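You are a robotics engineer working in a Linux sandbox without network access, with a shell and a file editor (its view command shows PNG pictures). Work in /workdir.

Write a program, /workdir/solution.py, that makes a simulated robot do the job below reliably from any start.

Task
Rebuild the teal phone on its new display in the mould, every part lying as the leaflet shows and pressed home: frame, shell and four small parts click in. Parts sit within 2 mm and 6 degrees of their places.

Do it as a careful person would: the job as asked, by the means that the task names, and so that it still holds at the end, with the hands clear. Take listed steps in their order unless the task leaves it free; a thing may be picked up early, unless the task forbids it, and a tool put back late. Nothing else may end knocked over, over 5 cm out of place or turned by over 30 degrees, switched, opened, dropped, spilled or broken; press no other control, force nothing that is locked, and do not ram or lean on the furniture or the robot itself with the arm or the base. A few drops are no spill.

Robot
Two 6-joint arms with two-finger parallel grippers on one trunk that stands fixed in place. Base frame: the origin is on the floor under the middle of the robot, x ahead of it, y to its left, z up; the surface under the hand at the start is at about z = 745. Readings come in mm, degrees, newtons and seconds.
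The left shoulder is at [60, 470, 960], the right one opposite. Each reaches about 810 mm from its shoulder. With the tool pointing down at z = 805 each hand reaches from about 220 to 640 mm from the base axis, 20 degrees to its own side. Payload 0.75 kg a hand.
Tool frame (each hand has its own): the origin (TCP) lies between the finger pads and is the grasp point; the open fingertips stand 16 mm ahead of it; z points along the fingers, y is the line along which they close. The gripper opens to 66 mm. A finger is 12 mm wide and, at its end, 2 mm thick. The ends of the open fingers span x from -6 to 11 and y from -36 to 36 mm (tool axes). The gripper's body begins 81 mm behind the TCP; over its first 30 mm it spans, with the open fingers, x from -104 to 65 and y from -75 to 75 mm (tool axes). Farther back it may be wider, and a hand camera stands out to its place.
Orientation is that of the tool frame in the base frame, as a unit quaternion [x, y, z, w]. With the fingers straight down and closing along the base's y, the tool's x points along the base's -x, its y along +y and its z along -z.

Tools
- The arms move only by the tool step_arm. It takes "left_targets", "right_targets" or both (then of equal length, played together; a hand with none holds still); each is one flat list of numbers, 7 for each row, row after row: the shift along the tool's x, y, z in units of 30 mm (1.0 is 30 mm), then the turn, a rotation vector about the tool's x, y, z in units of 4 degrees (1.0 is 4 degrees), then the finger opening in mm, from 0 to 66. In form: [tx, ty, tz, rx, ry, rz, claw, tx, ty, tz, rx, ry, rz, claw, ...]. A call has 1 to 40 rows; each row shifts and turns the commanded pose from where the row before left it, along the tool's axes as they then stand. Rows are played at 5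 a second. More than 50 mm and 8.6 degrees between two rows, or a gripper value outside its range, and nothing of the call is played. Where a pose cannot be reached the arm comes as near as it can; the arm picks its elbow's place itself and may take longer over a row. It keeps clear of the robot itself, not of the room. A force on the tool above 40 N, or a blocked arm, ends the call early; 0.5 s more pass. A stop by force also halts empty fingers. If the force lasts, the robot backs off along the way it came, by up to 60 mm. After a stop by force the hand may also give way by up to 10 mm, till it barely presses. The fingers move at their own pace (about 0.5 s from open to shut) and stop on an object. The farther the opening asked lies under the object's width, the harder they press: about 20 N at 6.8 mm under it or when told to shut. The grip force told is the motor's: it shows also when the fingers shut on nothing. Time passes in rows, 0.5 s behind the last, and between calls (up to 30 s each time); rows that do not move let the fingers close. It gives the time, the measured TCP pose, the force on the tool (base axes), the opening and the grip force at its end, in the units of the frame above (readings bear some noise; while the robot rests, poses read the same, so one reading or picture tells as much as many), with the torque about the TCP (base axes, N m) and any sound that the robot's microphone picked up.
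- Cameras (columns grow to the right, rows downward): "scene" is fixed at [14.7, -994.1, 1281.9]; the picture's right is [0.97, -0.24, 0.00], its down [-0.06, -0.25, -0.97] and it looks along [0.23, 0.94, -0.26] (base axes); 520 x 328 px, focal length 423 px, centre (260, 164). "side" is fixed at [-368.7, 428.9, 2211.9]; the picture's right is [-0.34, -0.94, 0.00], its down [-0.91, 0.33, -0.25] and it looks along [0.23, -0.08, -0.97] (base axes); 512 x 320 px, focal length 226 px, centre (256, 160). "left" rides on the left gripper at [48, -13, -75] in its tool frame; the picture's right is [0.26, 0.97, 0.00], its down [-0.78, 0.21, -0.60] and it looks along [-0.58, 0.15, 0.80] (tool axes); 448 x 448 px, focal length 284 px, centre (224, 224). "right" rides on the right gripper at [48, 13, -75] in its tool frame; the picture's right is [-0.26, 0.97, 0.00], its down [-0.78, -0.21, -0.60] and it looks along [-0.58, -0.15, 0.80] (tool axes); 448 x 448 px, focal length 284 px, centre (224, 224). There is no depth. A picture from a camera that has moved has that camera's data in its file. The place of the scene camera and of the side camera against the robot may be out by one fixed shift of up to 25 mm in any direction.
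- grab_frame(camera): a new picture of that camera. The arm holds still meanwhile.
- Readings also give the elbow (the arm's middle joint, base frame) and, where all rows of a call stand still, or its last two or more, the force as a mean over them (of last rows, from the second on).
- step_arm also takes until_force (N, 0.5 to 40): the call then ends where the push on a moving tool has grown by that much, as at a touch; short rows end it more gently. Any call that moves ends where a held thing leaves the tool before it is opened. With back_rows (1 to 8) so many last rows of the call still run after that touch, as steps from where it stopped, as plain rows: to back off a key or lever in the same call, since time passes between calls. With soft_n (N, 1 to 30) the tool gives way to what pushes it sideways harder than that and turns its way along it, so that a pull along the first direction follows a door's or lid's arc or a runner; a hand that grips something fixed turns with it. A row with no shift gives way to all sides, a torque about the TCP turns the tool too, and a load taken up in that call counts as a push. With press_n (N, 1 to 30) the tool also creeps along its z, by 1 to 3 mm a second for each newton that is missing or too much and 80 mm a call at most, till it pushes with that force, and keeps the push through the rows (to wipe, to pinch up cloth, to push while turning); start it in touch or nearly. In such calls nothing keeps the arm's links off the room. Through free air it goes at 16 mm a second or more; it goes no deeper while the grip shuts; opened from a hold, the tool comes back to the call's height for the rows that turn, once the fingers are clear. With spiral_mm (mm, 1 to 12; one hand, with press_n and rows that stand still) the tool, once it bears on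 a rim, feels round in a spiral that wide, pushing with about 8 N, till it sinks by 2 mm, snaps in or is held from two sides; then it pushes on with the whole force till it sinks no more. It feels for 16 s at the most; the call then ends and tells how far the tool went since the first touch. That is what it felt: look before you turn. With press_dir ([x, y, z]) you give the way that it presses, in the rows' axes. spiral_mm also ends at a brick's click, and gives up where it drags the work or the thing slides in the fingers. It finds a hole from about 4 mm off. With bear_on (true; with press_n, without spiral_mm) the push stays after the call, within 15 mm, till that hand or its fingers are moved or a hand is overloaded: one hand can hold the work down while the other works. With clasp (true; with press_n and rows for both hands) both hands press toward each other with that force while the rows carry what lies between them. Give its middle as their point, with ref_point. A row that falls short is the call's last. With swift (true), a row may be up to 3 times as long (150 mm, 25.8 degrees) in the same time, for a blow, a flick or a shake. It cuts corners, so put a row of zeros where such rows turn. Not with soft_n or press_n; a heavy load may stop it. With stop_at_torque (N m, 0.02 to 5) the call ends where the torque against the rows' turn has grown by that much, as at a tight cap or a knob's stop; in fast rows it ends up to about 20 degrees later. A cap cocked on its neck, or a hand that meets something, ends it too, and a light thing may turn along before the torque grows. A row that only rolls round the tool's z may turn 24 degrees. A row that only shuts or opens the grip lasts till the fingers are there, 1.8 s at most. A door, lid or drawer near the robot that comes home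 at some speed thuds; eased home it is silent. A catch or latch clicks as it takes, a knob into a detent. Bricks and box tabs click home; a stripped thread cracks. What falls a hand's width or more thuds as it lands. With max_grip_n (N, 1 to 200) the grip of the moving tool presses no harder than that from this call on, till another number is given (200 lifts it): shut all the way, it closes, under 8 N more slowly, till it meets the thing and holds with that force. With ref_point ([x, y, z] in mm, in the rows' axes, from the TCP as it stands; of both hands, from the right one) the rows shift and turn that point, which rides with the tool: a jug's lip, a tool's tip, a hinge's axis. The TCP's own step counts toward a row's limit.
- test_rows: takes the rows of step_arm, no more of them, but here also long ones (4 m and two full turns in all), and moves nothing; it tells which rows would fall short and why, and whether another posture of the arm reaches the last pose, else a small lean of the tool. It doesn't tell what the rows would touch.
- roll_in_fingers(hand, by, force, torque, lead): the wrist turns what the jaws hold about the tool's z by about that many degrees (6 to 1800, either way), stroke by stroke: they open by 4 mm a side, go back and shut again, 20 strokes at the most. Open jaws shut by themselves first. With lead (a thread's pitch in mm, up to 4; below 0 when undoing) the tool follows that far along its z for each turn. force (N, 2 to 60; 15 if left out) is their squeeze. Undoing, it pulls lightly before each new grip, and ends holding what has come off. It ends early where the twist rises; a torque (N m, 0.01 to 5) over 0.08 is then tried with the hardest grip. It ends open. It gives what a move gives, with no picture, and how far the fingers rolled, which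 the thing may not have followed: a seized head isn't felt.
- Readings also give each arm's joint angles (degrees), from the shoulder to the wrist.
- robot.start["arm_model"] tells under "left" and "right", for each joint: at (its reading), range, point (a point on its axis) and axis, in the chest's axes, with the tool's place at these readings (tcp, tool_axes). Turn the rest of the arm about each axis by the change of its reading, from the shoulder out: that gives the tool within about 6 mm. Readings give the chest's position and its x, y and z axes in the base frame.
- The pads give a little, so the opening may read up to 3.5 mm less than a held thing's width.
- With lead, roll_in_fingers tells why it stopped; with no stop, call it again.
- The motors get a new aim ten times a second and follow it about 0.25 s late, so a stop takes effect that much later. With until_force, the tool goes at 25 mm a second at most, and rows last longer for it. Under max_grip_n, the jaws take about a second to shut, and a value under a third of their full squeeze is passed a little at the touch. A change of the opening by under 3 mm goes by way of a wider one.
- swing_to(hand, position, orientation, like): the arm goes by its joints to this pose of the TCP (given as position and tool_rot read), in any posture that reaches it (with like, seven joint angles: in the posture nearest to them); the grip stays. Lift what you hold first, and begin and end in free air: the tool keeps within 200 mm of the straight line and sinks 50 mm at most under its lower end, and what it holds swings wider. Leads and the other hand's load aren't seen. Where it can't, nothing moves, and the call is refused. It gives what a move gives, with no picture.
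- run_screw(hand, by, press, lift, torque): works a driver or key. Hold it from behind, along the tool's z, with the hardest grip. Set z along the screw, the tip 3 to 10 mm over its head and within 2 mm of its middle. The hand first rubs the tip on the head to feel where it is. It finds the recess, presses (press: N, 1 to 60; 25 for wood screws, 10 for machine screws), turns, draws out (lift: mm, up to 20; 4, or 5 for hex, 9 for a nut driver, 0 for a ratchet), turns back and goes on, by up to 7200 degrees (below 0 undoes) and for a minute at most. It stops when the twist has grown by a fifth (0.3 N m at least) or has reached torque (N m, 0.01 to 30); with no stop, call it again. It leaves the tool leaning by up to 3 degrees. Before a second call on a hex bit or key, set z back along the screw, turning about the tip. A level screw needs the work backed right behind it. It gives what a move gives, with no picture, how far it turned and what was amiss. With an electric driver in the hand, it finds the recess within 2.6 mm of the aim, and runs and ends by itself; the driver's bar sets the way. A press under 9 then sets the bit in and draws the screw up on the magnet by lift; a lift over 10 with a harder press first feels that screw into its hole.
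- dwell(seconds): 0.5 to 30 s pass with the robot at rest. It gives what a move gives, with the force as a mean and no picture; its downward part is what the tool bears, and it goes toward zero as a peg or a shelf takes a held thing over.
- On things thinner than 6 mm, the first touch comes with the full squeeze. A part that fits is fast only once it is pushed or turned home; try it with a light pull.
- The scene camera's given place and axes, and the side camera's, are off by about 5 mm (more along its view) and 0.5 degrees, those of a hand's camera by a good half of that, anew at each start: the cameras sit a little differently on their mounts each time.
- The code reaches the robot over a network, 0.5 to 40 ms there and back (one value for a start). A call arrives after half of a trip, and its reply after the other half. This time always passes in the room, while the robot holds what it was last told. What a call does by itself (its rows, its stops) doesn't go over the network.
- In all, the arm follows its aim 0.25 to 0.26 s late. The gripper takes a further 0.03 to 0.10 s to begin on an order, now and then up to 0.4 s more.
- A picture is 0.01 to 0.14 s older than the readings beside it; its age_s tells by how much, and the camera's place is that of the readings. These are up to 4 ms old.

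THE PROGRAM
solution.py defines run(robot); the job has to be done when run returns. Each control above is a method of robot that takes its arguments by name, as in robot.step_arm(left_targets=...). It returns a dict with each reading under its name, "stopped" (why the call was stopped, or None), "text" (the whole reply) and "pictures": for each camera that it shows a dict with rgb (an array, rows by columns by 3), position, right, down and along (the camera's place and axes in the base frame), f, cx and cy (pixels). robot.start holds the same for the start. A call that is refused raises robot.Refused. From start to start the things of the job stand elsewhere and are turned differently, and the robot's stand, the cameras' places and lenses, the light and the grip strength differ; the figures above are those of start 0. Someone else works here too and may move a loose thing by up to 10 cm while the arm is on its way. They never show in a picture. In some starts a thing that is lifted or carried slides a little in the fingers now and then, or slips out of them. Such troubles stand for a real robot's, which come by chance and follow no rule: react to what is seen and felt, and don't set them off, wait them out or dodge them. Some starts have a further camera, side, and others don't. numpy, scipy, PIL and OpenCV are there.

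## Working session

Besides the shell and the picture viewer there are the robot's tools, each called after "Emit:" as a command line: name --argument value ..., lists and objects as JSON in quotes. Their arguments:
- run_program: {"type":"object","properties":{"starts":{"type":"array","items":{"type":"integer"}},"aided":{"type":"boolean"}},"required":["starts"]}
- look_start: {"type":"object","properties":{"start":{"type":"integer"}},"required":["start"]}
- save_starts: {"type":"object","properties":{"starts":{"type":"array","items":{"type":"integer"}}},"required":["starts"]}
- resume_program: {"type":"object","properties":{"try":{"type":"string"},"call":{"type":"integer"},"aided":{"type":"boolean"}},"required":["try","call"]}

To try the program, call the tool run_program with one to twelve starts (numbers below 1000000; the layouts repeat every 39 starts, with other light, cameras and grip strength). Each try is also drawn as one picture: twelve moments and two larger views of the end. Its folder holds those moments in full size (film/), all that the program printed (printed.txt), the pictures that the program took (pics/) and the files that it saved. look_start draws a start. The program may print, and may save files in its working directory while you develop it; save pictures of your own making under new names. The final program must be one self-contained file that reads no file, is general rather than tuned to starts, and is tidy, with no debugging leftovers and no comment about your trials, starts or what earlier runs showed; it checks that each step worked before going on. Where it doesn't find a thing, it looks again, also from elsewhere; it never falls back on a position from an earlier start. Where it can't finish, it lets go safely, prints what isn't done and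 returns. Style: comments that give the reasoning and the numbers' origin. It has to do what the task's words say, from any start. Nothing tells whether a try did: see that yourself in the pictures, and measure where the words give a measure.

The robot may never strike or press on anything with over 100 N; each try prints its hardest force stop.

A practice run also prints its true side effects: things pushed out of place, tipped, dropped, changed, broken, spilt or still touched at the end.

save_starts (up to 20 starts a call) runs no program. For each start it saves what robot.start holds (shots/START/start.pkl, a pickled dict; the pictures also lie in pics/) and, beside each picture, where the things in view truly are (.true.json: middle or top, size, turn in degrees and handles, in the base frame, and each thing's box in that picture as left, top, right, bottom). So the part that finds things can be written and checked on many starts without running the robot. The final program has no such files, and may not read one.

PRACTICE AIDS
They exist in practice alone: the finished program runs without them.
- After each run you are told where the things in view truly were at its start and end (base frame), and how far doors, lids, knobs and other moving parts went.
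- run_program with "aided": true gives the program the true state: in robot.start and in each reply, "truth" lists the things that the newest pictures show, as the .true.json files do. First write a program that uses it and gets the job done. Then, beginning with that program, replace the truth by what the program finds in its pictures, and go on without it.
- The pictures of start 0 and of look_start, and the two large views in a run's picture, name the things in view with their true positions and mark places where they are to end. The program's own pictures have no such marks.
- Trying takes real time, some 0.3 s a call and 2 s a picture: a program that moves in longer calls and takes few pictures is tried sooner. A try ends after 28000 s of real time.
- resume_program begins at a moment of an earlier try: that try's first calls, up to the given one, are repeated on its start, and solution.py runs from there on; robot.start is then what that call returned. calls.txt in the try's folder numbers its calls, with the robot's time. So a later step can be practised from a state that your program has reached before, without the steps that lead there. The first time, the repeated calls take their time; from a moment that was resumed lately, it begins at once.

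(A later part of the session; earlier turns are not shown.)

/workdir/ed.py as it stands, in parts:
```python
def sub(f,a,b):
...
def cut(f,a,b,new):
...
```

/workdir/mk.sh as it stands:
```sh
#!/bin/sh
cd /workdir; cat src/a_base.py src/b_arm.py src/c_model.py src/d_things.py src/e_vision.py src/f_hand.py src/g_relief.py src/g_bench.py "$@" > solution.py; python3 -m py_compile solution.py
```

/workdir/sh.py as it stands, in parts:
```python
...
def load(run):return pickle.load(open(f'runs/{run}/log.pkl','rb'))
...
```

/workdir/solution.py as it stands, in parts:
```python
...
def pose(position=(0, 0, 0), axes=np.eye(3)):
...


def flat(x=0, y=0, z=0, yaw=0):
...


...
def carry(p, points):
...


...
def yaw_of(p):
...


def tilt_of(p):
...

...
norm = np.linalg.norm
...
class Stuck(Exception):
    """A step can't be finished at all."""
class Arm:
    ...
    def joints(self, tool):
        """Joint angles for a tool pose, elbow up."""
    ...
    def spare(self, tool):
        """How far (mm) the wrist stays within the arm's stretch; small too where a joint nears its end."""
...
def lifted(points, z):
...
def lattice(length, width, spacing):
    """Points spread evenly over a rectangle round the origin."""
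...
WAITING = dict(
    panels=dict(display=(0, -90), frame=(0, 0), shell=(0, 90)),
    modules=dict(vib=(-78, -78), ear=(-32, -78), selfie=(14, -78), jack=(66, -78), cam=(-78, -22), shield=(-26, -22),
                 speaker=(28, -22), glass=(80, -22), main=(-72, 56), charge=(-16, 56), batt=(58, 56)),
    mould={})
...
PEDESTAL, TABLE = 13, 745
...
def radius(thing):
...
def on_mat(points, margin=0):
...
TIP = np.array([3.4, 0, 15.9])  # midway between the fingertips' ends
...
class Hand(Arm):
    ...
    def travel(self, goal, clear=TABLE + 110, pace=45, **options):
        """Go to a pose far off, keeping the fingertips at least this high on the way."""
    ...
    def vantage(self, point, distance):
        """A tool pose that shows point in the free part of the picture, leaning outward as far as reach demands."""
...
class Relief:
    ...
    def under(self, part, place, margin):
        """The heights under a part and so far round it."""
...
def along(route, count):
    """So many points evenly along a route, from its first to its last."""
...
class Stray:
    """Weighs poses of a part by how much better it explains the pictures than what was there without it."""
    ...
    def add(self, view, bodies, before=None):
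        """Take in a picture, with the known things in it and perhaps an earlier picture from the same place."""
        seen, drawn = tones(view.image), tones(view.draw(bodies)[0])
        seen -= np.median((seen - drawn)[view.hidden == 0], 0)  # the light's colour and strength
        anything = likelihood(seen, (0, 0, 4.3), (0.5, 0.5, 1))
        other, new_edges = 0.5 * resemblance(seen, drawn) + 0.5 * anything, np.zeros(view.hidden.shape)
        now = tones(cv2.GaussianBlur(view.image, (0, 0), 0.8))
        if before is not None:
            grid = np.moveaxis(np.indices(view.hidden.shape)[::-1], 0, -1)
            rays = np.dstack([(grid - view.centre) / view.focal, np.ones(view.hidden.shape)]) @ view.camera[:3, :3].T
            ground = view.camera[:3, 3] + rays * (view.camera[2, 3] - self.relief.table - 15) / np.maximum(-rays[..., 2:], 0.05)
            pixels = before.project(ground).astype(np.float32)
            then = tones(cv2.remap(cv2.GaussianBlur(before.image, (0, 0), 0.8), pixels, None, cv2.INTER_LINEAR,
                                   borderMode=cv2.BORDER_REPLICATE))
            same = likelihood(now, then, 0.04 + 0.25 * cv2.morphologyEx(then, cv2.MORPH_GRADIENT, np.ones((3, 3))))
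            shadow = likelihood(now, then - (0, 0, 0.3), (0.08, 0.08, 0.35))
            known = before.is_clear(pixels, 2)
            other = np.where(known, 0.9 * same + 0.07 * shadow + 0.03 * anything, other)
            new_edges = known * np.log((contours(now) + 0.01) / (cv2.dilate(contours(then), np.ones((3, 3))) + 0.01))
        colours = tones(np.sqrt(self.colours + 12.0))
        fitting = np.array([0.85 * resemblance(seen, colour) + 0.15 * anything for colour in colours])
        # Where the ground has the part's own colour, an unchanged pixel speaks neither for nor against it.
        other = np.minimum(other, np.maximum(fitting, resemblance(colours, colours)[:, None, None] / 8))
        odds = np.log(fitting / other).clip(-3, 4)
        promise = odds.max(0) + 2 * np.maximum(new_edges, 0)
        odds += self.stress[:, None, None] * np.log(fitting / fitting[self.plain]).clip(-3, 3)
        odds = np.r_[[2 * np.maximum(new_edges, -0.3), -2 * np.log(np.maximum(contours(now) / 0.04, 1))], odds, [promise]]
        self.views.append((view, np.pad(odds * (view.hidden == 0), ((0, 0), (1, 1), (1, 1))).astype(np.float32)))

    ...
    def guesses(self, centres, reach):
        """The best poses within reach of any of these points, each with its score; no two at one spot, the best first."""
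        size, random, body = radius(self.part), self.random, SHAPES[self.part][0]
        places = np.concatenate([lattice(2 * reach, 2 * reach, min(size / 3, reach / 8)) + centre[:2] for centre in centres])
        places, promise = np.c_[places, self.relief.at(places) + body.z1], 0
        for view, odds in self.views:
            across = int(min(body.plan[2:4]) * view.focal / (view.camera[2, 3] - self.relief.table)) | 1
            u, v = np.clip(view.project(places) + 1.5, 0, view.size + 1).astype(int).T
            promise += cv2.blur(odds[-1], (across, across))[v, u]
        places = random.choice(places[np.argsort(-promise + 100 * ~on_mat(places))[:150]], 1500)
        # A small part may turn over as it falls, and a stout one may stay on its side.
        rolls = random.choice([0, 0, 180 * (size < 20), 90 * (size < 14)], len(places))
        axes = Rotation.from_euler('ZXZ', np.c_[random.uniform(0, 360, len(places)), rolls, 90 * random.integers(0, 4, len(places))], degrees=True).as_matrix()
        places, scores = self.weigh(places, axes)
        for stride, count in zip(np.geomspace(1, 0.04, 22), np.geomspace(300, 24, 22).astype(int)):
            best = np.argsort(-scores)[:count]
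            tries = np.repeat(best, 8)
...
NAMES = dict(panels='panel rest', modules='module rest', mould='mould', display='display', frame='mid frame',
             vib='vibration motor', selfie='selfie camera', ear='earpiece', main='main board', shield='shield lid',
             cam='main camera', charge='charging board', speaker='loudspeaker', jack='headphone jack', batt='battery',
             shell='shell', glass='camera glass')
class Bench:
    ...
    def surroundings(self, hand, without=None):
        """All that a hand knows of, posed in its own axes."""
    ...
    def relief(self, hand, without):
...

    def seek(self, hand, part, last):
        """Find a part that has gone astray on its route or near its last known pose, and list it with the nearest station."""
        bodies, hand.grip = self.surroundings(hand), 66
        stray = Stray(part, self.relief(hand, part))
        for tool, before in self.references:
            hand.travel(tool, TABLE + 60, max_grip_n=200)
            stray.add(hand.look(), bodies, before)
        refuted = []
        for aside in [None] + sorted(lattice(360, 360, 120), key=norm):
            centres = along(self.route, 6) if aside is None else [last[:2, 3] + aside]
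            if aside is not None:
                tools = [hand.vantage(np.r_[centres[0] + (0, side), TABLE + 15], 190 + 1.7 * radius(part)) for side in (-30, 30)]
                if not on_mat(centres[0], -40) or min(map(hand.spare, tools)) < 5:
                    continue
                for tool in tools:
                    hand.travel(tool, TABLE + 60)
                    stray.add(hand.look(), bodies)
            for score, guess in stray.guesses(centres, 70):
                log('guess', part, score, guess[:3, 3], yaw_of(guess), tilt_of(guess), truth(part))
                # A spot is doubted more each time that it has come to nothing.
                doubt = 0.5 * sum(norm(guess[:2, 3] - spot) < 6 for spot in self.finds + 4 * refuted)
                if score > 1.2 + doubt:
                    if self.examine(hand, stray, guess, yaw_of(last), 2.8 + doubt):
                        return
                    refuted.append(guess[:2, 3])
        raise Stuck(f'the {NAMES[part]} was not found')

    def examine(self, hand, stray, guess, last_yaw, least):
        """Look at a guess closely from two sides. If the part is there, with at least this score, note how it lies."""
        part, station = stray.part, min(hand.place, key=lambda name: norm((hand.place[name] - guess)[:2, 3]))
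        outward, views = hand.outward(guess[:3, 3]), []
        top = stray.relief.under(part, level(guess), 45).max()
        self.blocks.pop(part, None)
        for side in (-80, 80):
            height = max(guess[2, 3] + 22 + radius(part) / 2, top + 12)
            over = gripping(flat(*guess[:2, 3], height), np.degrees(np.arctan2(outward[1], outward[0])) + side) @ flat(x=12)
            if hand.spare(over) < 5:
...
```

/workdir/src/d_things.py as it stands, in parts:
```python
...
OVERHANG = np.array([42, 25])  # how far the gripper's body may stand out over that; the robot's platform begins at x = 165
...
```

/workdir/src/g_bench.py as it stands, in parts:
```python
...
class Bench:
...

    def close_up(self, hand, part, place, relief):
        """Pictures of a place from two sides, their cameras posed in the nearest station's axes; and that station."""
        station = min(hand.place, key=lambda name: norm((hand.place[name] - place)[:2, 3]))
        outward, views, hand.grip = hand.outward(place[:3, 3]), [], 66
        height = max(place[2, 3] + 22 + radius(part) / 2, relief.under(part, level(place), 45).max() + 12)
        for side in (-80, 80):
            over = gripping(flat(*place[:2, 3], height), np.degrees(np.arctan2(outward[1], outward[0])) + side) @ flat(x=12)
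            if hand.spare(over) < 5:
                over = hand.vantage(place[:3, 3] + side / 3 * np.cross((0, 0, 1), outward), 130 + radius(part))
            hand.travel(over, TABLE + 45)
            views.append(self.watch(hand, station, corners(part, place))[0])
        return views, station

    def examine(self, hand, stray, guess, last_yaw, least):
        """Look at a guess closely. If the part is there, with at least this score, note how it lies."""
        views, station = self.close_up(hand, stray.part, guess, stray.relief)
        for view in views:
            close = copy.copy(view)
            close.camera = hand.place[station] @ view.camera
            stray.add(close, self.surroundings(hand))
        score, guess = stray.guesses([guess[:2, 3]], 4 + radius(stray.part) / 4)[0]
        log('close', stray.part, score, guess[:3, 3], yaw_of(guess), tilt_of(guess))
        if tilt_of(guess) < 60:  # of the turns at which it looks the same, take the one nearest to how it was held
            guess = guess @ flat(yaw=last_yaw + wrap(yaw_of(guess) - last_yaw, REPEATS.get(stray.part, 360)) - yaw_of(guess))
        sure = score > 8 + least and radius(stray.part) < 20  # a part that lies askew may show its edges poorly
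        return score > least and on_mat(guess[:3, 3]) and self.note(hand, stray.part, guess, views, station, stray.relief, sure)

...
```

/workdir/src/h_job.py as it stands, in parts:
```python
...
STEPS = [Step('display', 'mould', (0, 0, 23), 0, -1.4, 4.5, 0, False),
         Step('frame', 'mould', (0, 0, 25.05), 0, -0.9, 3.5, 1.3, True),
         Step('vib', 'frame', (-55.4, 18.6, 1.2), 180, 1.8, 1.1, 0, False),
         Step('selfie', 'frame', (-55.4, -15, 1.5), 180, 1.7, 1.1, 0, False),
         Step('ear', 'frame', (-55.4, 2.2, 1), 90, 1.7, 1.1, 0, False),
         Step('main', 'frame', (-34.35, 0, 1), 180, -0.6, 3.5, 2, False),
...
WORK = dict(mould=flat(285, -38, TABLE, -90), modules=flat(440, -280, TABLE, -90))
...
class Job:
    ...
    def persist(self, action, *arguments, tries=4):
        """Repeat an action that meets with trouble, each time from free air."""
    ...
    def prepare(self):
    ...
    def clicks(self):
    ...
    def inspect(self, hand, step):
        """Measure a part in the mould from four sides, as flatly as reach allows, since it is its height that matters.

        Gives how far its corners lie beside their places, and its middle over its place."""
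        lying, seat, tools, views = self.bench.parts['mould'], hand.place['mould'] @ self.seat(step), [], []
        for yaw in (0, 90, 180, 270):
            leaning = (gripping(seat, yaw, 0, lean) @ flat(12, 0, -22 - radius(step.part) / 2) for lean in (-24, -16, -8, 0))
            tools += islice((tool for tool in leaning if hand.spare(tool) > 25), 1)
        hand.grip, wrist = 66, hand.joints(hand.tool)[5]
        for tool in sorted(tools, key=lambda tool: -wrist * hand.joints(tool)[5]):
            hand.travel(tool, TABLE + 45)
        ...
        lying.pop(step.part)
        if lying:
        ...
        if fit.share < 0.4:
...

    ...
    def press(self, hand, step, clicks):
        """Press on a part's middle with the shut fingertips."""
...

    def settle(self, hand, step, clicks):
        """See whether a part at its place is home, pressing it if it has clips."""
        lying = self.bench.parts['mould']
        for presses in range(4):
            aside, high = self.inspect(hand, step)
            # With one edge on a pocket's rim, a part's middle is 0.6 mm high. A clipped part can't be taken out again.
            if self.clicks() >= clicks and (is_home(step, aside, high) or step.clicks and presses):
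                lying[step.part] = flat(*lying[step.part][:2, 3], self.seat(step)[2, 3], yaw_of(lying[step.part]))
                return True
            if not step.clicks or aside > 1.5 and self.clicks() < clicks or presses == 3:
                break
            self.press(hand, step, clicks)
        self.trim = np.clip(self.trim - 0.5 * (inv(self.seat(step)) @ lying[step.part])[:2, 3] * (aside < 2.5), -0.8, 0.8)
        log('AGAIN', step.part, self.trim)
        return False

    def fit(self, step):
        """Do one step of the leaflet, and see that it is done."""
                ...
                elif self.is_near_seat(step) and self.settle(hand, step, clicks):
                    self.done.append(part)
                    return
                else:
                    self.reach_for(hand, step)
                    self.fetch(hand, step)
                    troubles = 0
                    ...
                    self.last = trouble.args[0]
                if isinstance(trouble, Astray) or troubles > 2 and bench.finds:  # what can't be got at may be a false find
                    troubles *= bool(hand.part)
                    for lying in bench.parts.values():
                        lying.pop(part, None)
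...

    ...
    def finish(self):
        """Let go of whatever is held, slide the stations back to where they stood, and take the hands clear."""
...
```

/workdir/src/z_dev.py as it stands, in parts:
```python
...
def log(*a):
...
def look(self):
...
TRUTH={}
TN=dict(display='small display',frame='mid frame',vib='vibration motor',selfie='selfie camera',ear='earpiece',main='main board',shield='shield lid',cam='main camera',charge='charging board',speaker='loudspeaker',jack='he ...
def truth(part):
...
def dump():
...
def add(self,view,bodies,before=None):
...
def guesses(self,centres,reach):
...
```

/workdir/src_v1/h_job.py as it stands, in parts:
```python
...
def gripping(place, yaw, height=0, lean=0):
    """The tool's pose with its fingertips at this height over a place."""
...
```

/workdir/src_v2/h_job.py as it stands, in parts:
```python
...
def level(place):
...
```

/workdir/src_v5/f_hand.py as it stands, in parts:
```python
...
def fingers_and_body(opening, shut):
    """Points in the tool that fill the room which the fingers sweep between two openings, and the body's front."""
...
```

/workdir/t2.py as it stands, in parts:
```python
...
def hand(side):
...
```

```bash
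cd /workdir; cat > /tmp/e.py <<'E'
from ed import *
sub('h_job',"""                if isinstance(trouble, Astray) or troubles > 2 and bench.finds:  # what can't be got at may be a false find
                    troubles *= bool(hand.part)
""","""                if isinstance(trouble, Astray) or troubles > 2 and bench.finds and not hand.part:  # it may be a false find
                    troubles = 0
""")
cut('h_job',"    def settle(self, hand, step, clicks):","        self.trim = np.clip(",'''    def settle(self, hand, step, clicks):
        """See whether a part at its place is home, pressing it if it has clips."""
        lying = self.bench.parts['mould']
        for presses in range(1 + 3 * step.clicks):
            if presses:
                self.press(hand, step, clicks)
            aside, high = self.inspect(hand, step)
            home, clipped = is_home(step, aside, high), step.clicks and self.clicks() >= clicks
            # A clipped part can't be taken out again. And a click may have been cancelled out by another clip's springing.
            if clipped and presses or home and (clipped or presses == 3 * step.clicks):
                lying[step.part] = flat(*lying[step.part][:2, 3], self.seat(step)[2, 3], yaw_of(lying[step.part]))
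                return True
            if aside > 1.5 and not clipped:
                break
''')
sub('h_job',"""                    self.done.append(part)
                    return
""","""                    self.done.append(part)
                    with suppress(Stuck):
                        self.persist(self.mend, hand)
                    return
""")
sub('h_job',"    def fit(self, step):",'''    def mend(self, hand):
        """If a clip has been heard to spring open, press the clipped parts again, the latest first."""
        clipped = [step for step in STEPS if step.clicks and step.part in self.done]
        for step in reversed(clipped):
            if self.clicks() < len(clipped):
                log('MEND', step.part)
                self.press(hand, step, self.clicks())

    def fit(self, step):''')
cut('g_bench',"    def seek(self, hand, part, last):","    def close_up(",'''    def seek(self, hand, part, last):
        """Find a part that has gone astray, and list it with the nearest station."""
        # A small part that lies askew may show its edges poorly. Then its colours must do, by a lesser margin the second time.
        if not any(self.comb(hand, part, last, margin if radius(part) < 20 else np.inf) for margin in (5.5, 1)):
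            raise Stuck(f'the {NAMES[part]} was not found')

    def comb(self, hand, part, last, margin):
        """Search along a part's route, and then farther and farther round its last known pose."""
        bodies, hand.grip = self.surroundings(hand), 66
        stray = Stray(part, self.relief(hand, part))
        for tool, before in self.references:
            hand.travel(tool, TABLE + 60, max_grip_n=200)
            stray.add(hand.look(), bodies, before)
        refuted = []
        for aside in [None] + sorted(lattice(360, 360, 120), key=norm):
            centres = along(self.route, 6) if aside is None else [last[:2, 3] + aside]
            if aside is not None:
                tools = [hand.vantage(np.r_[centres[0] + (0, side), TABLE + 15], 190 + 1.7 * radius(part)) for side in (-30, 30)]
                if not on_mat(centres[0], -40) or min(map(hand.spare, tools)) < 5:
                    continue
                for tool in tools:
                    hand.travel(tool, TABLE + 60)
                    stray.add(hand.look(), bodies)
            for score, guess in stray.guesses(centres, 70):
                log('guess', part, score, guess[:3, 3], yaw_of(guess), tilt_of(guess), truth(part))
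                # A spot is doubted more each time that it has come to nothing, and clutter more than open ground.
                doubt = 0.5 * sum(norm(guess[:2, 3] - spot) < 6 for spot in self.finds + 4 * refuted)
                doubt += 2.5 * (np.ptp(stray.relief.under(part, level(guess), 3)) > 1)
                if score > doubt - 1.3 and on_mat(guess[:3, 3]):
                    if self.examine(hand, stray, guess, yaw_of(last), doubt - 0.3, margin):
                        return True
                    refuted.append(guess[:2, 3])
        return False

''')
sub('g_bench',"def examine(self, hand, stray, guess, last_yaw, least):","def examine(self, hand, stray, guess, last_yaw, least, margin):")
sub('g_bench',"If the part is there, with at least this score, note how it lies.","Note the part if it has the least score, and shows its edges or beats that by the margin.")
sub('g_bench',"        sure = score > 8 + least and radius(stray.part) < 20  # a part that lies askew may show its edges poorly\n","        sure = score > least + margin\n")
sub('g_relief',"((0, 0), (1, 1), (1, 1))).astype(np.float32)))","((0, 0), (1, 1), (1, 1))).astype(np.float16)))")
sub('g_relief',"cv2.blur(odds[-1], (across","cv2.blur(np.float32(odds[-1]), (across")
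E
python3 /tmp/e.py
cat > x12.py <<'E'
NOM=dict(display=768,frame=771,vib=772,ear=772,main=772,shield=772,charge=772,jack=772,selfie=773,cam=773,speaker=773,batt=773,shell=774,glass=778)
def is_home(step,aside,high):
    t=TRUTH[TN[step.part]];return t['centre'][2]<=NOM[step.part] and (t.get('tilt') or 0)<=1
MISS=dict(vib=2,selfie=3,ear=1,jack=2,charge=1,batt=1);RNG=[None]
_put=Job.put
def put(self,hand,step):
    if MISS.get(step.part,0)>0:
        MISS[step.part]-=1;a=RNG[0].uniform(0,7);self.trim=1.15*np.array([np.cos(a),np.sin(a)]);log('FORCED',self.trim);self.forced=True
    elif getattr(self,'forced',0):self.trim=np.zeros(2);self.forced=False
    _put(self,hand,step)
Job.put=put
_settle=Job.settle
def settle(self,hand,step,clicks):
    return _settle(self,hand,step,clicks) and not MISS.get(step.part,0)
Job.settle=settle
def run(robot):
  try:
    RNG[0]=np.random.default_rng(int(abs(robot.start['left_position'][0])*10+abs(robot.start['right_position'][1])*10))
    J=Job(robot);J.prepare()
    for step in STEPS:
        J.fit(step);log('DONE',step.part)
    J.persist(J.bring,J.left,'mould',flat(500,130,TABLE,-90),22);log('HAULED',J.clicks())
    J.persist(J.bring,J.left,'mould',WORK['mould'],22);log('HAULED',J.clicks())
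    J.finish();log('FINISHED',J.clicks(),len(J.done))
  except (Trouble,Stuck) as e:log('STUCK',repr(e))
  except Exception:
    import traceback;log('CRASH',traceback.format_exc())
  finally:dump()
E
./mk.sh src/h_job.py src/z_dev.py x12.py; python3 chk.py; cat > /tmp/t.py <<'E'
import sys;sys.path.insert(0,'/workdir')
import solution as S,numpy as np,pickle
from solution import *
class R:start=pickle.load(open('shots/0/start.pkl','rb'))
J=Job(R)
for hand in(J.left,J.right):
  for step in STEPS:
    if (hand is J.left)!=(step.part in WAITING['panels']):continue
    J.bench.parts['mould'][step.part]=J.seat(step) if step.host=='mould' or step.host in J.bench.parts['mould'] else flat(0,0,25)@flat(*step.at)
    for M in (WORK['mould'],flat(305,-26,TABLE,-84)):
      seat=M@J.bench.parts['mould'][step.part];out=[]
      for yaw in(0,90,180,270):
        L=[(lean,gripping(seat,yaw,0,lean)@flat(12,0,-22-radius(step.part)/2)) for lean in(-24,-16,-8,0)]
        L=[(l,round(hand.spare(t)),round(hand.joints(t)[5]),round(carry(t,TIP)[2]),np.round(carry(t,lifted(lattice(175,156,6)-(19.5,0),-75)).min(0)[[0,2]]).tolist()) for l,t in L if hand.spare(t)>25];out.append(L[:1])
      print(step.part,out)
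E
python3 /tmp/t.py | cut -c1-190; rm -f log.txt
```

```text
attrs {'__dict__', 'CORNER', 'SIZE', '_replace'}
unused ['save', 'restore', 'run', 'HANDS']
display [[(-24, 110, 45, 815, [210.0, 873.0])], [(-24, 84, -90, 815, [158.0, 873.0])], [(0, 37, -156, 825, [210.0, 916.0])], [(0, 41, 115, 825, [190.0, 916.0])]]
display [[(-24, 102, 39, 815, [217.0, 873.0])], [(-24, 79, -93, 815, [170.0, 873.0])], [(0, 39, -160, 825, [220.0, 916.0])], [(-8, 30, 116, 823, [224.0, 904.0])]]
frame [[(-24, 111, 45, 817, [210.0, 875.0])], [(-24, 84, -90, 817, [158.0, 875.0])], [(0, 36, -156, 827, [210.0, 918.0])], [(0, 41, 115, 827, [190.0, 918.0])]]
frame [[(-24, 103, 39, 817, [217.0, 875.0])], [(-24, 79, -93, 817, [170.0, 875.0])], [(0, 38, -160, 827, [220.0, 918.0])], [(-8, 29, 116, 825, [224.0, 907.0])]]
shell [[(-24, 111, 45, 819, [210.0, 877.0])], [(-24, 84, -90, 819, [158.0, 877.0])], [(0, 36, -156, 829, [210.0, 920.0])], [(0, 40, 115, 829, [190.0, 920.0])]]
shell [[(-24, 104, 39, 819, [217.0, 877.0])], [(-24, 79, -93, 819, [170.0, 877.0])], [(0, 38, -160, 829, [220.0, 920.0])], [(-8, 29, 116, 827, [224.0, 908.0])]]
vib [[(0, 51, 154, 796, [229.0, 887.0])], [(-24, 99, 89, 789, [189.0, 847.0])], [(-24, 101, -50, 789, [229.0, 847.0])], [(-8, 39, -122, 794, [225.0, 876.0])]]
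vib [[(0, 33, 147, 796, [235.0, 887.0])], [(-24, 92, 82, 789, [196.0, 847.0])], [(-24, 124, -57, 789, [239.0, 847.0])], [(0, 35, -124, 796, [215.0, 887.0])]]
selfie [[(-8, 34, 159, 795, [195.0, 876.0])], [(-24, 107, 94, 789, [156.0, 847.0])], [(-24, 88, -47, 789, [195.0, 847.0])], [(-16, 40, -123, 792, [210.0, 863.0])]]
selfie [[(0, 50, 150, 796, [202.0, 887.0])], [(-24, 104, 86, 789, [163.0, 847.0])], [(-24, 109, -55, 789, [206.0, 847.0])], [(-8, 36, -125, 795, [199.0, 876.0])]]
ear [[(-8, 28, 157, 795, [212.0, 876.0])], [(-24, 103, 91, 790, [173.0, 848.0])], [(-24, 94, -49, 790, [212.0, 848.0])], [(-16, 31, -124, 793, [228.0, 863.0])]]
ear [[(0, 41, 149, 797, [219.0, 888.0])], [(-24, 98, 84, 790, [180.0, 848.0])], [(-24, 117, -56, 790, [223.0, 848.0])], [(-8, 26, -126, 795, [216.0, 876.0])]]
main [[(-8, 45, 157, 805, [210.0, 887.0])], [(-24, 124, 93, 799, [166.0, 857.0])], [(-24, 91, -52, 799, [210.0, 857.0])], [(-24, 30, -128, 799, [250.0, 857.0])]]
main [[(-8, 30, 150, 805, [217.0, 887.0])], [(-24, 120, 85, 799, [175.0, 857.0])], [(-24, 113, -60, 799, [223.0, 857.0])], [(-8, 42, -128, 805, [217.0, 887.0])]]
shield [[(-8, 48, 158, 800, [201.0, 881.0])], [(-24, 123, 94, 794, [160.0, 852.0])], [(-24, 86, -51, 794, [201.0, 852.0])], [(-24, 35, -128, 794, [238.0, 852.0])]]
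shield [[(-8, 33, 151, 800, [208.0, 881.0])], [(-24, 119, 86, 794, [169.0, 852.0])], [(-24, 108, -59, 794, [214.0, 852.0])], [(-16, 27, -130, 797, [226.0, 868.0])]]
cam [[(-8, 37, 156, 796, [224.0, 878.0])], [(-24, 115, 91, 791, [184.0, 849.0])], [(-24, 94, -53, 791, [224.0, 849.0])], [(-16, 38, -126, 794, [240.0, 864.0])]]
cam [[(0, 48, 147, 798, [233.0, 889.0])], [(-24, 108, 83, 791, [193.0, 849.0])], [(-24, 118, -60, 791, [236.0, 849.0])], [(-8, 32, -129, 796, [229.0, 878.0])]]
charge [[(-24, 65, 157, 793, [212.0, 851.0])], [(-24, 141, 98, 793, [171.0, 851.0])], [(-24, 72, -70, 793, [212.0, 851.0])], [(-24, 97, -138, 793, [249.0, 851.0])]]
charge [[(-24, 48, 150, 793, [226.0, 851.0])], [(-24, 130, 88, 793, [189.0, 851.0])], [(-24, 98, -76, 793, [234.0, 851.0])], [(-24, 63, -141, 793, [266.0, 851.0])]]
speaker [[(-24, 62, 159, 792, [191.0, 850.0])], [(-24, 143, 101, 792, [151.0, 850.0])], [(-24, 63, -69, 792, [191.0, 850.0])], [(-24, 111, -137, 792, [228.0, 850.0])]]
speaker [[(-24, 60, 153, 792, [205.0, 850.0])], [(-24, 130, 92, 792, [169.0, 850.0])], [(-24, 89, -76, 792, [213.0, 850.0])], [(-24, 78, -141, 792, [245.0, 850.0])]]
jack [[(-24, 61, 156, 790, [230.0, 848.0])], [(-24, 137, 95, 790, [190.0, 848.0])], [(-24, 78, -72, 790, [230.0, 848.0])], [(-24, 88, -139, 790, [265.0, 848.0])]]
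jack [[(-24, 42, 149, 790, [244.0, 848.0])], [(-24, 127, 86, 790, [209.0, 848.0])], [(-24, 105, -77, 790, [252.0, 848.0])], [(-24, 52, -142, 790, [283.0, 848.0])]]
batt [[(-16, 53, 157, 806, [210.0, 876.0])], [(-24, 158, 95, 802, [165.0, 860.0])], [(-24, 82, -60, 802, [210.0, 860.0])], [(-24, 64, -133, 802, [251.0, 860.0])]]
batt [[(-16, 38, 150, 806, [220.0, 876.0])], [(-24, 154, 87, 802, [179.0, 860.0])], [(-24, 106, -67, 802, [228.0, 860.0])], [(-24, 33, -136, 802, [264.0, 860.0])]]
glass [[(-8, 36, 156, 802, [224.0, 884.0])], [(-24, 115, 90, 797, [184.0, 855.0])], [(-24, 98, -52, 797, [224.0, 855.0])], [(-16, 37, -126, 800, [240.0, 870.0])]]
glass [[(0, 48, 147, 804, [233.0, 895.0])], [(-24, 108, 83, 797, [193.0, 855.0])], [(-24, 121, -59, 797, [236.0, 855.0])], [(-8, 31, -128, 802, [229.0, 884.0])]]
```

```bash
cd /workdir; cat > /tmp/e.py <<'E'
from ed import *
sub('h_job',"""            tools += islice((tool for tool in leaning if hand.spare(tool) > 25), 1)
""","""            tools += islice((tool for tool in leaning if hand.spare(tool) > 25
                             and on_mat(carry(tool, fingers_and_body(66, 66)), -OVERHANG).all()), 1)
""")
E
python3 /tmp/e.py; ./mk.sh src/h_job.py src/z_dev.py x12.py; python3 chk.py
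```

```text
attrs {'_replace', 'CORNER', 'SIZE', '__dict__'}
unused ['save', 'restore', 'run', 'HANDS']
```

Emit:
run_program --starts '[0,2,3,5,6,7,26,40,43,44]' --aided true

```text
start 0: the program ran to its end; ended at 1529 s after 1291 calls; force stops 0; side effects: none; picture: runs/032_start0/film.png
truly, at the start (base frame, mm): small display middle [418.0, 302.0, 759.0], turned -89.0 degrees; earpiece middle [405.0, -158.0, 760.0], turned -66.0 degrees; selfie camera middle [424.0, -200.0, 760.0], turned -66.0 degrees; vibration motor middle [387.0, -116.0, 760.0], turned -66.0 degrees; main board middle [511.0, -67.0, 759.0], turned -66.0 degrees; charging board middle [534.0, -118.0, 760.0], turned -66.0 degrees; headphone jack middle [445.0, -247.0, 760.0], turned -66.0 degrees; slim battery middle [564.0, -185.0, 760.0], turned -66.0 degrees; mid frame middle [508.0, 303.0, 760.0], turned -89.0 degrees; main camera middle [438.0, -93.0, 760.0], turned -66.0 degrees; shield lid middle [459.0, -141.0, 759.0], turned -66.0 degrees; loudspeaker middle [481.0, -190.0, 760.0], turned -66.0 degrees; teal phone shell middle [598.0, 305.0, 762.0], turned -89.0 degrees; camera glass middle [502.0, -237.0, 759.0], turned -66.0 degrees; module rest middle [490.0, -155.0, 751.0], turned -66.0 degrees; panel rest middle [508.0, 303.0, 751.0], turned -89.0 degrees
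truly, at the end (base frame, mm): small display middle [284.0, -38.0, 768.0], turned -87.0 degrees; earpiece middle [283.0, 17.0, 773.0], turned -87.0 degrees; selfie camera middle [266.0, 17.0, 774.0], turned -87.0 degrees; main board middle [283.0, -2.0, 772.0], turned -91.0 degrees; charging board middle [487.0, -237.0, 760.0], turned -79.0 degrees; headphone jack middle [371.0, -342.0, 760.0], turned -79.0 degrees; slim battery middle [501.0, -309.0, 760.0], turned -79.0 degrees; mid frame middle [284.0, -38.0, 773.0], turned -87.0 degrees; shield lid middle [274.0, 1.0, 775.0], turned -89.0 degrees; loudspeaker middle [419.0, -294.0, 760.0], turned -79.0 degrees; teal phone shell middle [598.0, 305.0, 762.0], turned -89.0 degrees; display mould middle [284.0, -38.0, 758.0], turned -87.0 degrees; panel rest middle [508.0, 303.0, 751.0], turned -89.0 degrees; module rest middle [435.0, -263.0, 751.0], turned -79.0 degrees

start 2: the program ran to its end; ended at 5377 s after 1871 calls; force stops 0; side effects: none; picture: runs/032_start2/film.png
truly, at the start (base frame, mm): small display middle [404.0, 367.0, 759.0], turned -100.0 degrees; earpiece middle [425.0, -142.0, 760.0], turned -83.0 degrees; selfie camera middle [431.0, -187.0, 760.0], turned -83.0 degrees; vibration motor middle [420.0, -96.0, 760.0], turned -83.0 degrees; main board middle [554.0, -86.0, 759.0], turned -83.0 degrees; charging board middle [560.0, -141.0, 760.0], turned -83.0 degrees; headphone jack middle [437.0, -239.0, 760.0], turned -83.0 degrees; slim battery middle [569.0, -215.0, 760.0], turned -83.0 degrees; mid frame middle [493.0, 351.0, 760.0], turned -100.0 degrees; main camera middle [475.0, -89.0, 760.0], turned -83.0 degrees; shield lid middle [482.0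, -141.0, 759.0], turned -83.0 degrees; loudspeaker middle [488.0, -194.0, 760.0], turned -83.0 degrees; teal phone shell middle [581.0, 334.0, 762.0], turned -100.0 degrees; module rest middle [507.0, -164.0, 751.0], turned -83.0 degrees; display mould middle [510.0, 105.0, 758.0], turned -90.0 degrees; panel rest middle [493.0, 351.0, 751.0], turned -100.0 degrees
truly, at the end (base frame, mm): small display middle [284.0, -43.0, 768.0], turned -87.0 degrees; selfie camera middle [278.0, 14.0, 776.0], turned -98.0 degrees; main board middle [504.0, -196.0, 759.0], turned -88.0 degrees; charging board middle [506.0, -252.0, 760.0], turned -88.0 degrees; slim battery middle [509.0, -326.0, 760.0], turned -88.0 degrees; mid frame middle [284.0, -43.0, 775.0], turned -98.0 degrees; shield lid middle [428.0, -245.0, 759.0], turned -88.0 degrees; loudspeaker middle [430.0, -299.0, 760.0], turned -88.0 degrees; teal phone shell middle [581.0, 334.0, 762.0], turned -100.0 degrees; display mould middle [284.0, -43.0, 758.0], turned -87.0 degrees; panel rest middle [493.0, 351.0, 751.0], turned -100.0 degrees; module rest middle [451.0, -270.0, 751.0], turned -88.0 degrees

start 3: the program ran to its end; ended at 4780 s after 1587 calls; force stops 0; side effects: none; picture: runs/032_start3/film.png
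truly, at the start (base frame, mm): small display middle [402.0, 362.0, 759.0], turned -109.0 degrees; earpiece middle [458.0, -105.0, 760.0], turned -95.0 degrees; selfie camera middle [453.0, -150.0, 760.0], turned -95.0 degrees; vibration motor middle [462.0, -59.0, 760.0], turned -95.0 degrees; main board middle [595.0, -78.0, 759.0], turned -95.0 degrees; charging board middle [590.0, -133.0, 760.0], turned -95.0 degrees; headphone jack middle [448.0, -202.0, 760.0], turned -95.0 degrees; slim battery middle [583.0, -207.0, 760.0], turned -95.0 degrees; mid frame middle [487.0, 333.0, 760.0], turned -109.0 degrees; main camera middle [518.0, -64.0, 760.0], turned -95.0 degrees; shield lid middle [513.0, -116.0, 759.0], turned -95.0 degrees; loudspeaker middle [508.0, -170.0, 760.0], turned -95.0 degrees; teal phone shell middle [572.0, 303.0, 762.0], turned -109.0 degrees; camera glass middle [503.0, -222.0, 759.0], turned -95.0 degrees; module rest middle [532.0, -144.0, 751.0], turned -95.0 degrees; display mould middle [510.0, 105.0, 758.0], turned -90.0 degrees
truly, at the end (base frame, mm): small display middle [276.0, -46.0, 768.0], turned -88.0 degrees; vibration motor middle [277.0, 229.0, 747.0], turned -37.0 degrees; main board middle [504.0, -195.0, 759.0], turned -90.0 degrees; charging board middle [504.0, -251.0, 760.0], turned -90.0 degrees; slim battery middle [504.0, -325.0, 760.0], turned -90.0 degrees; mid frame middle [276.0, -46.0, 771.0], turned -88.0 degrees; shield lid middle [426.0, -242.0, 759.0], turned -90.0 degrees; loudspeaker middle [426.0, -296.0, 760.0], turned -90.0 degrees; teal phone shell middle [572.0, 303.0, 762.0], turned -109.0 degrees; display mould middle [275.0, -47.0, 758.0], turned -88.0 degrees; module rest middle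 [448.0, -268.0, 751.0], turned -90.0 degrees; panel rest middle [487.0, 333.0, 751.0], turned -109.0 degrees

start 5: the program ran to its end; ended at 2771 s after 2580 calls; force stops 0; side effects: none; picture: runs/032_start5/film.png
truly, at the start (base frame, mm): small display middle [347.0, 314.0, 759.0], turned -91.0 degrees; earpiece middle [359.0, -123.0, 760.0], turned -85.0 degrees; selfie camera middle [364.0, -169.0, 760.0], turned -85.0 degrees; vibration motor middle [355.0, -77.0, 760.0], turned -85.0 degrees; main board middle [489.0, -71.0, 759.0], turned -85.0 degrees; charging board middle [494.0, -127.0, 760.0], turned -85.0 degrees; headphone jack middle [369.0, -221.0, 760.0], turned -85.0 degrees; slim battery middle [501.0, -200.0, 760.0], turned -85.0 degrees; mid frame middle [437.0, 312.0, 760.0], turned -91.0 degrees; main camera middle [411.0, -72.0, 760.0], turned -85.0 degrees; shield lid middle [416.0, -124.0, 759.0], turned -85.0 degrees; loudspeaker middle [421.0, -178.0, 760.0], turned -85.0 degrees; teal phone shell middle [527.0, 310.0, 762.0], turned -91.0 degrees; camera glass middle [426.0, -230.0, 759.0], turned -85.0 degrees; panel rest middle [437.0, 312.0, 751.0], turned -91.0 degrees; display mould middle [510.0, 105.0, 758.0], turned -90.0 degrees
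truly, at the end (base frame, mm): small display middle [508.0, 101.0, 768.0], turned -95.0 degrees; main board middle [511.0, 135.0, 772.0], turned -94.0 degrees; slim battery middle [508.0, 93.0, 773.0], turned -94.0 degrees; mid frame middle [508.0, 101.0, 771.0], turned -94.0 degrees; teal phone shell middle [508.0, 101.0, 774.0], turned -94.0 degrees; camera glass middle [525.0, 139.0, 778.0], turned -94.0 degrees; panel rest middle [437.0, 312.0, 751.0], turned -91.0 degrees; module rest middle [443.0, -154.0, 751.0], turned -85.0 degrees; display mould middle [508.0, 101.0, 758.0], turned -95.0 degrees; red phone middle [650.0, -675.0, 785.0], turned -90.0 degrees

start 6: the program ran to its end; ended at 2178 s after 2063 calls; force stops 0; side effects: none; picture: runs/032_start6/film.png
truly, at the start (base frame, mm): small display middle [446.0, 384.0, 759.0], turned -106.0 degrees; earpiece middle [372.0, -101.0, 760.0], turned -106.0 degrees; selfie camera middle [359.0, -145.0, 760.0], turned -106.0 degrees; vibration motor middle [384.0, -57.0, 760.0], turned -106.0 degrees; main board middle [512.0, -99.0, 759.0], turned -106.0 degrees; charging board middle [496.0, -153.0, 760.0], turned -106.0 degrees; headphone jack middle [345.0, -195.0, 760.0], turned -106.0 degrees; slim battery middle [476.0, -224.0, 760.0], turned -106.0 degrees; mid frame middle [532.0, 359.0, 760.0], turned -106.0 degrees; main camera middle [438.0, -72.0, 760.0], turned -106.0 degrees; shield lid middle [424.0, -122.0, 759.0], turned -106.0 degrees; loudspeaker middle [409.0, -174.0, 760.0], turned -106.0 degrees; teal phone shell middle [619.0, 334.0, 762.0], turned -106.0 degrees; camera glass middle [395.0, -224.0, 759.0], turned -106.0 degrees; display mould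 middle [510.0, 105.0, 758.0], turned -90.0 degrees; module rest middle [438.0, -153.0, 751.0], turned -106.0 degrees
truly, at the end (base frame, mm): small display middle [505.0, 93.0, 768.0], turned -94.0 degrees; main board middle [507.0, 127.0, 772.0], turned -94.0 degrees; slim battery middle [504.0, 84.0, 773.0], turned -95.0 degrees; mid frame middle [505.0, 93.0, 771.0], turned -94.0 degrees; teal phone shell middle [505.0, 93.0, 774.0], turned -94.0 degrees; camera glass middle [522.0, 131.0, 778.0], turned -84.0 degrees; panel rest middle [531.0, 359.0, 751.0], turned -106.0 degrees; module rest middle [443.0, -156.0, 751.0], turned -106.0 degrees; display mould middle [504.0, 93.0, 758.0], turned -94.0 degrees; red phone middle [650.0, -675.0, 785.0], turned -90.0 degrees

start 7: the program ran to its end; ended at 546 s after 461 calls; force stops 0; side effects: none; picture: runs/032_start7/film.png
truly, at the start (base frame, mm): small display middle [438.0, 334.0, 759.0], turned -83.0 degrees; earpiece middle [453.0, -97.0, 760.0], turned -115.0 degrees; selfie camera middle [433.0, -138.0, 760.0], turned -115.0 degrees; vibration motor middle [473.0, -55.0, 760.0], turned -115.0 degrees; main board middle [591.0, -118.0, 759.0], turned -115.0 degrees; charging board middle [567.0, -169.0, 760.0], turned -115.0 degrees; headphone jack middle [411.0, -185.0, 760.0], turned -115.0 degrees; slim battery middle [535.0, -236.0, 760.0], turned -115.0 degrees; mid frame middle [527.0, 346.0, 760.0], turned -83.0 degrees; main camera middle [524.0, -79.0, 760.0], turned -115.0 degrees; shield lid middle [501.0, -126.0, 759.0], turned -115.0 degrees; loudspeaker middle [478.0, -175.0, 760.0], turned -115.0 degrees; teal phone shell middle [616.0, 357.0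, 762.0], turned -83.0 degrees; camera glass middle [456.0, -222.0, 759.0], turned -115.0 degrees; display mould middle [510.0, 105.0, 758.0], turned -90.0 degrees; panel rest middle [527.0, 346.0, 751.0], turned -83.0 degrees
truly, at the end (base frame, mm): small display middle [296.0, -37.0, 768.0], turned -87.0 degrees; vibration motor middle [311.0, 18.0, 772.0], turned -72.0 degrees; main board middle [503.0, -204.0, 759.0], turned -91.0 degrees; charging board middle [502.0, -260.0, 760.0], turned -91.0 degrees; headphone jack middle [367.0, -340.0, 760.0], turned -91.0 degrees; slim battery middle [501.0, -334.0, 760.0], turned -91.0 degrees; mid frame middle [296.0, -37.0, 771.0], turned -87.0 degrees; shield lid middle [424.0, -249.0, 759.0], turned -91.0 degrees; loudspeaker middle [423.0, -303.0, 760.0], turned -91.0 degrees; teal phone shell middle [616.0, 357.0, 762.0], turned -83.0 degrees; camera glass middle [422.0, -355.0, 759.0], turned -91.0 degrees; display mould middle [296.0, -37.0, 758.0], turned -87.0 degrees; panel rest middle [527.0, 346.0, 751.0], turned -83.0 degrees; module rest middle [446.0, -275.0, 751.0], turned -91.0 degrees

start 26: the program ran to its end; ended at 1985 s after 1870 calls; force stops 0; side effects: none; picture: runs/032_start26/film.png
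truly, at the start (base frame, mm): small display middle [418.0, 362.0, 759.0], turned -67.0 degrees; earpiece middle [415.0, -91.0, 760.0], turned -68.0 degrees; selfie camera middle [432.0, -134.0, 760.0], turned -68.0 degrees; vibration motor middle [398.0, -49.0, 760.0], turned -68.0 degrees; main board middle [524.0, -4.0, 759.0], turned -68.0 degrees; charging board middle [545.0, -56.0, 760.0], turned -68.0 degrees; slim battery middle [573.0, -124.0, 760.0], turned -68.0 degrees; mid frame middle [500.0, 397.0, 760.0], turned -67.0 degrees; main camera middle [450.0, -28.0, 760.0], turned -68.0 degrees; shield lid middle [469.0, -76.0, 759.0], turned -68.0 degrees; loudspeaker middle [490.0, -126.0, 760.0], turned -68.0 degrees; teal phone shell middle [583.0, 433.0, 762.0], turned -67.0 degrees; camera glass middle [509.0, -174.0, 759.0], turned -68.0 degrees; panel rest middle [500.0, 397.0, 751.0], turned -67.0 degrees; module rest middle [499.0, -92.0, 751.0], turned -68.0 degrees; display mould middle [610.0, 155.0, 758.0], turned -90.0 degrees
truly, at the end (base frame, mm): small display middle [589.0, 153.0, 768.0], turned -95.0 degrees; main board middle [592.0, 187.0, 772.0], turned -94.0 degrees; slim battery middle [589.0, 145.0, 773.0], turned -95.0 degrees; mid frame middle [589.0, 153.0, 771.0], turned -95.0 degrees; teal phone shell middle [589.0, 153.0, 774.0], turned -95.0 degrees; camera glass middle [606.0, 191.0, 778.0], turned -106.0 degrees; panel rest middle [500.0, 397.0, 751.0], turned -67.0 degrees; display mould middle [590.0, 153.0, 758.0], turned -95.0 degrees; module rest middle [506.0, -99.0, 751.0], turned -73.0 degrees

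start 40: the program ran to its end; ended at 2072 s after 2023 calls; force stops 0; side effects: none; picture: runs/032_start40/film.png
truly, at the start (base frame, mm): small display middle [445.0, 420.0, 759.0], turned -94.0 degrees; earpiece middle [452.0, -79.0, 760.0], turned -66.0 degrees; main board middle [558.0, 11.0, 759.0], turned -66.0 degrees; charging board middle [581.0, -40.0, 760.0], turned -66.0 degrees; headphone jack middle [491.0, -169.0, 760.0], turned -66.0 degrees; slim battery middle [611.0, -107.0, 760.0], turned -66.0 degrees; mid frame middle [535.0, 414.0, 760.0], turned -94.0 degrees; main camera middle [484.0, -15.0, 760.0], turned -66.0 degrees; shield lid middle [505.0, -62.0, 759.0], turned -66.0 degrees; loudspeaker middle [527.0, -112.0, 760.0], turned -66.0 degrees; teal phone shell middle [625.0, 408.0, 762.0], turned -94.0 degrees; camera glass middle [548.0, -159.0, 759.0], turned -66.0 degrees; panel rest middle [535.0, 414.0, 751.0], turned -94.0 degrees; display mould middle [560.0, 205.0, 758.0], turned -90.0 degrees; module rest middle [536.0, -77.0, 751.0], turned -66.0 degrees
truly, at the end (base frame, mm): small display middle [559.0, 194.0, 768.0], turned -94.0 degrees; main board middle [561.0, 228.0, 772.0], turned -94.0 degrees; slim battery middle [558.0, 185.0, 773.0], turned -94.0 degrees; mid frame middle [559.0, 194.0, 771.0], turned -94.0 degrees; teal phone shell middle [559.0, 194.0, 774.0], turned -94.0 degrees; camera glass middle [575.0, 232.0, 778.0], turned -93.0 degrees; panel rest middle [515.0, 417.0, 751.0], turned -94.0 degrees; display mould middle [558.0, 193.0, 758.0], turned -94.0 degrees; module rest middle [529.0, -95.0, 751.0], turned -70.0 degrees; red phone middle [700.0, -575.0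, 785.0], turned -90.0 degrees

start 43: the program ran to its end; ended at 1200 s after 1073 calls; force stops 0; side effects: ph display is still touched; ph frame is still touched; picture: runs/032_start43/film.png
truly, at the start (base frame, mm): small display middle [439.0, 293.0, 759.0], turned -81.0 degrees; earpiece middle [417.0, -122.0, 760.0], turned -82.0 degrees; selfie camera middle [423.0, -168.0, 760.0], turned -82.0 degrees; vibration motor middle [410.0, -77.0, 760.0], turned -82.0 degrees; main board middle [544.0, -64.0, 759.0], turned -82.0 degrees; charging board middle [551.0, -120.0, 760.0], turned -82.0 degrees; slim battery middle [562.0, -193.0, 760.0], turned -82.0 degrees; mid frame middle [528.0, 307.0, 760.0], turned -81.0 degrees; main camera middle [466.0, -69.0, 760.0], turned -82.0 degrees; shield lid middle [473.0, -121.0, 759.0], turned -82.0 degrees; loudspeaker middle [480.0, -174.0, 760.0], turned -82.0 degrees; teal phone shell middle [617.0, 321.0, 762.0], turned -81.0 degrees; camera glass middle [488.0, -225.0, 759.0], turned -82.0 degrees; panel rest middle [528.0, 307.0, 751.0], turned -81.0 degrees; module rest middle [498.0, -143.0, 751.0], turned -82.0 degrees; display mould middle [510.0, 105.0, 758.0], turned -90.0 degrees
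truly, at the end (base frame, mm): small display middle [514.0, 169.0, 968.0], turned -31.0 degrees; earpiece middle [367.0, -248.0, 760.0], turned -87.0 degrees; selfie camera middle [370.0, -294.0, 760.0], turned -87.0 degrees; main board middle [498.0, -200.0, 759.0], turned -87.0 degrees; charging board middle [502.0, -256.0, 760.0], turned -87.0 degrees; headphone jack middle [373.0, -346.0, 760.0], turned -87.0 degrees; slim battery middle [506.0, -330.0, 760.0], turned -87.0 degrees; mid frame middle [513.0, 170.0, 972.0], turned -31.0 degrees; shield lid middle [423.0, -251.0, 759.0], turned -87.0 degrees; loudspeaker middle [426.0, -305.0, 760.0], turned -87.0 degrees; teal phone shell middle [617.0, 321.0, 762.0], turned -81.0 degrees; camera glass middle [429.0, -357.0, 759.0], turned -87.0 degrees; panel rest middle [528.0, 307.0, 751.0], turned -81.0 degrees; module rest middle [447.0, -275.0, 751.0], turned -87.0 degrees; phone leaflet middle [792.0, 147.0, 878.0], turned -89.0 degrees; display mould middle [291.0, -42.0, 758.0], turned -88.0 degrees

start 44: the program ran to its end; ended at 932 s after 884 calls; force stops 0; side effects: none; picture: runs/032_start44/film.png
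truly, at the start (base frame, mm): small display middle [347.0, 314.0, 759.0], turned -91.0 degrees; earpiece middle [359.0, -123.0, 760.0], turned -85.0 degrees; selfie camera middle [364.0, -169.0, 760.0], turned -85.0 degrees; vibration motor middle [355.0, -77.0, 760.0], turned -85.0 degrees; main board middle [489.0, -71.0, 759.0], turned -85.0 degrees; charging board middle [494.0, -127.0, 760.0], turned -85.0 degrees; headphone jack middle [369.0, -221.0, 760.0], turned -85.0 degrees; slim battery middle [501.0, -200.0, 760.0], turned -85.0 degrees; mid frame middle [437.0, 312.0, 760.0], turned -91.0 degrees; main camera middle [411.0, -72.0, 760.0], turned -85.0 degrees; shield lid middle [416.0, -124.0, 759.0], turned -85.0 degrees; loudspeaker middle [421.0, -178.0, 760.0], turned -85.0 degrees; teal phone shell middle [527.0, 310.0, 762.0], turned -91.0 degrees; camera glass middle [426.0, -230.0, 759.0], turned -85.0 degrees; panel rest middle [437.0, 312.0, 751.0], turned -91.0 degrees; display mould middle [510.0, 105.0, 758.0], turned -90.0 degrees
truly, at the end (base frame, mm): small display middle [286.0, -35.0, 768.0], turned -87.0 degrees; earpiece middle [286.0, 21.0, 774.0], turned -109.0 degrees; selfie camera middle [268.0, 20.0, 773.0], turned -87.0 degrees; vibration motor middle [302.0, 21.0, 772.0], turned -77.0 degrees; main board middle [482.0, -187.0, 759.0], turned -83.0 degrees; charging board middle [489.0, -243.0, 760.0], turned -83.0 degrees; slim battery middle [498.0, -316.0, 760.0], turned -83.0 degrees; mid frame middle [286.0, -35.0, 771.0], turned -87.0 degrees; shield lid middle [410.0, -243.0, 759.0], turned -83.0 degrees; loudspeaker middle [417.0, -296.0, 760.0], turned -83.0 degrees; teal phone shell middle [527.0, 310.0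, 762.0], turned -91.0 degrees; display mould middle [286.0, -34.0, 758.0], turned -87.0 degrees; panel rest middle [437.0, 312.0, 751.0], turned -91.0 degrees; module rest middle [435.0, -266.0, 751.0], turned -83.0 degrees
```

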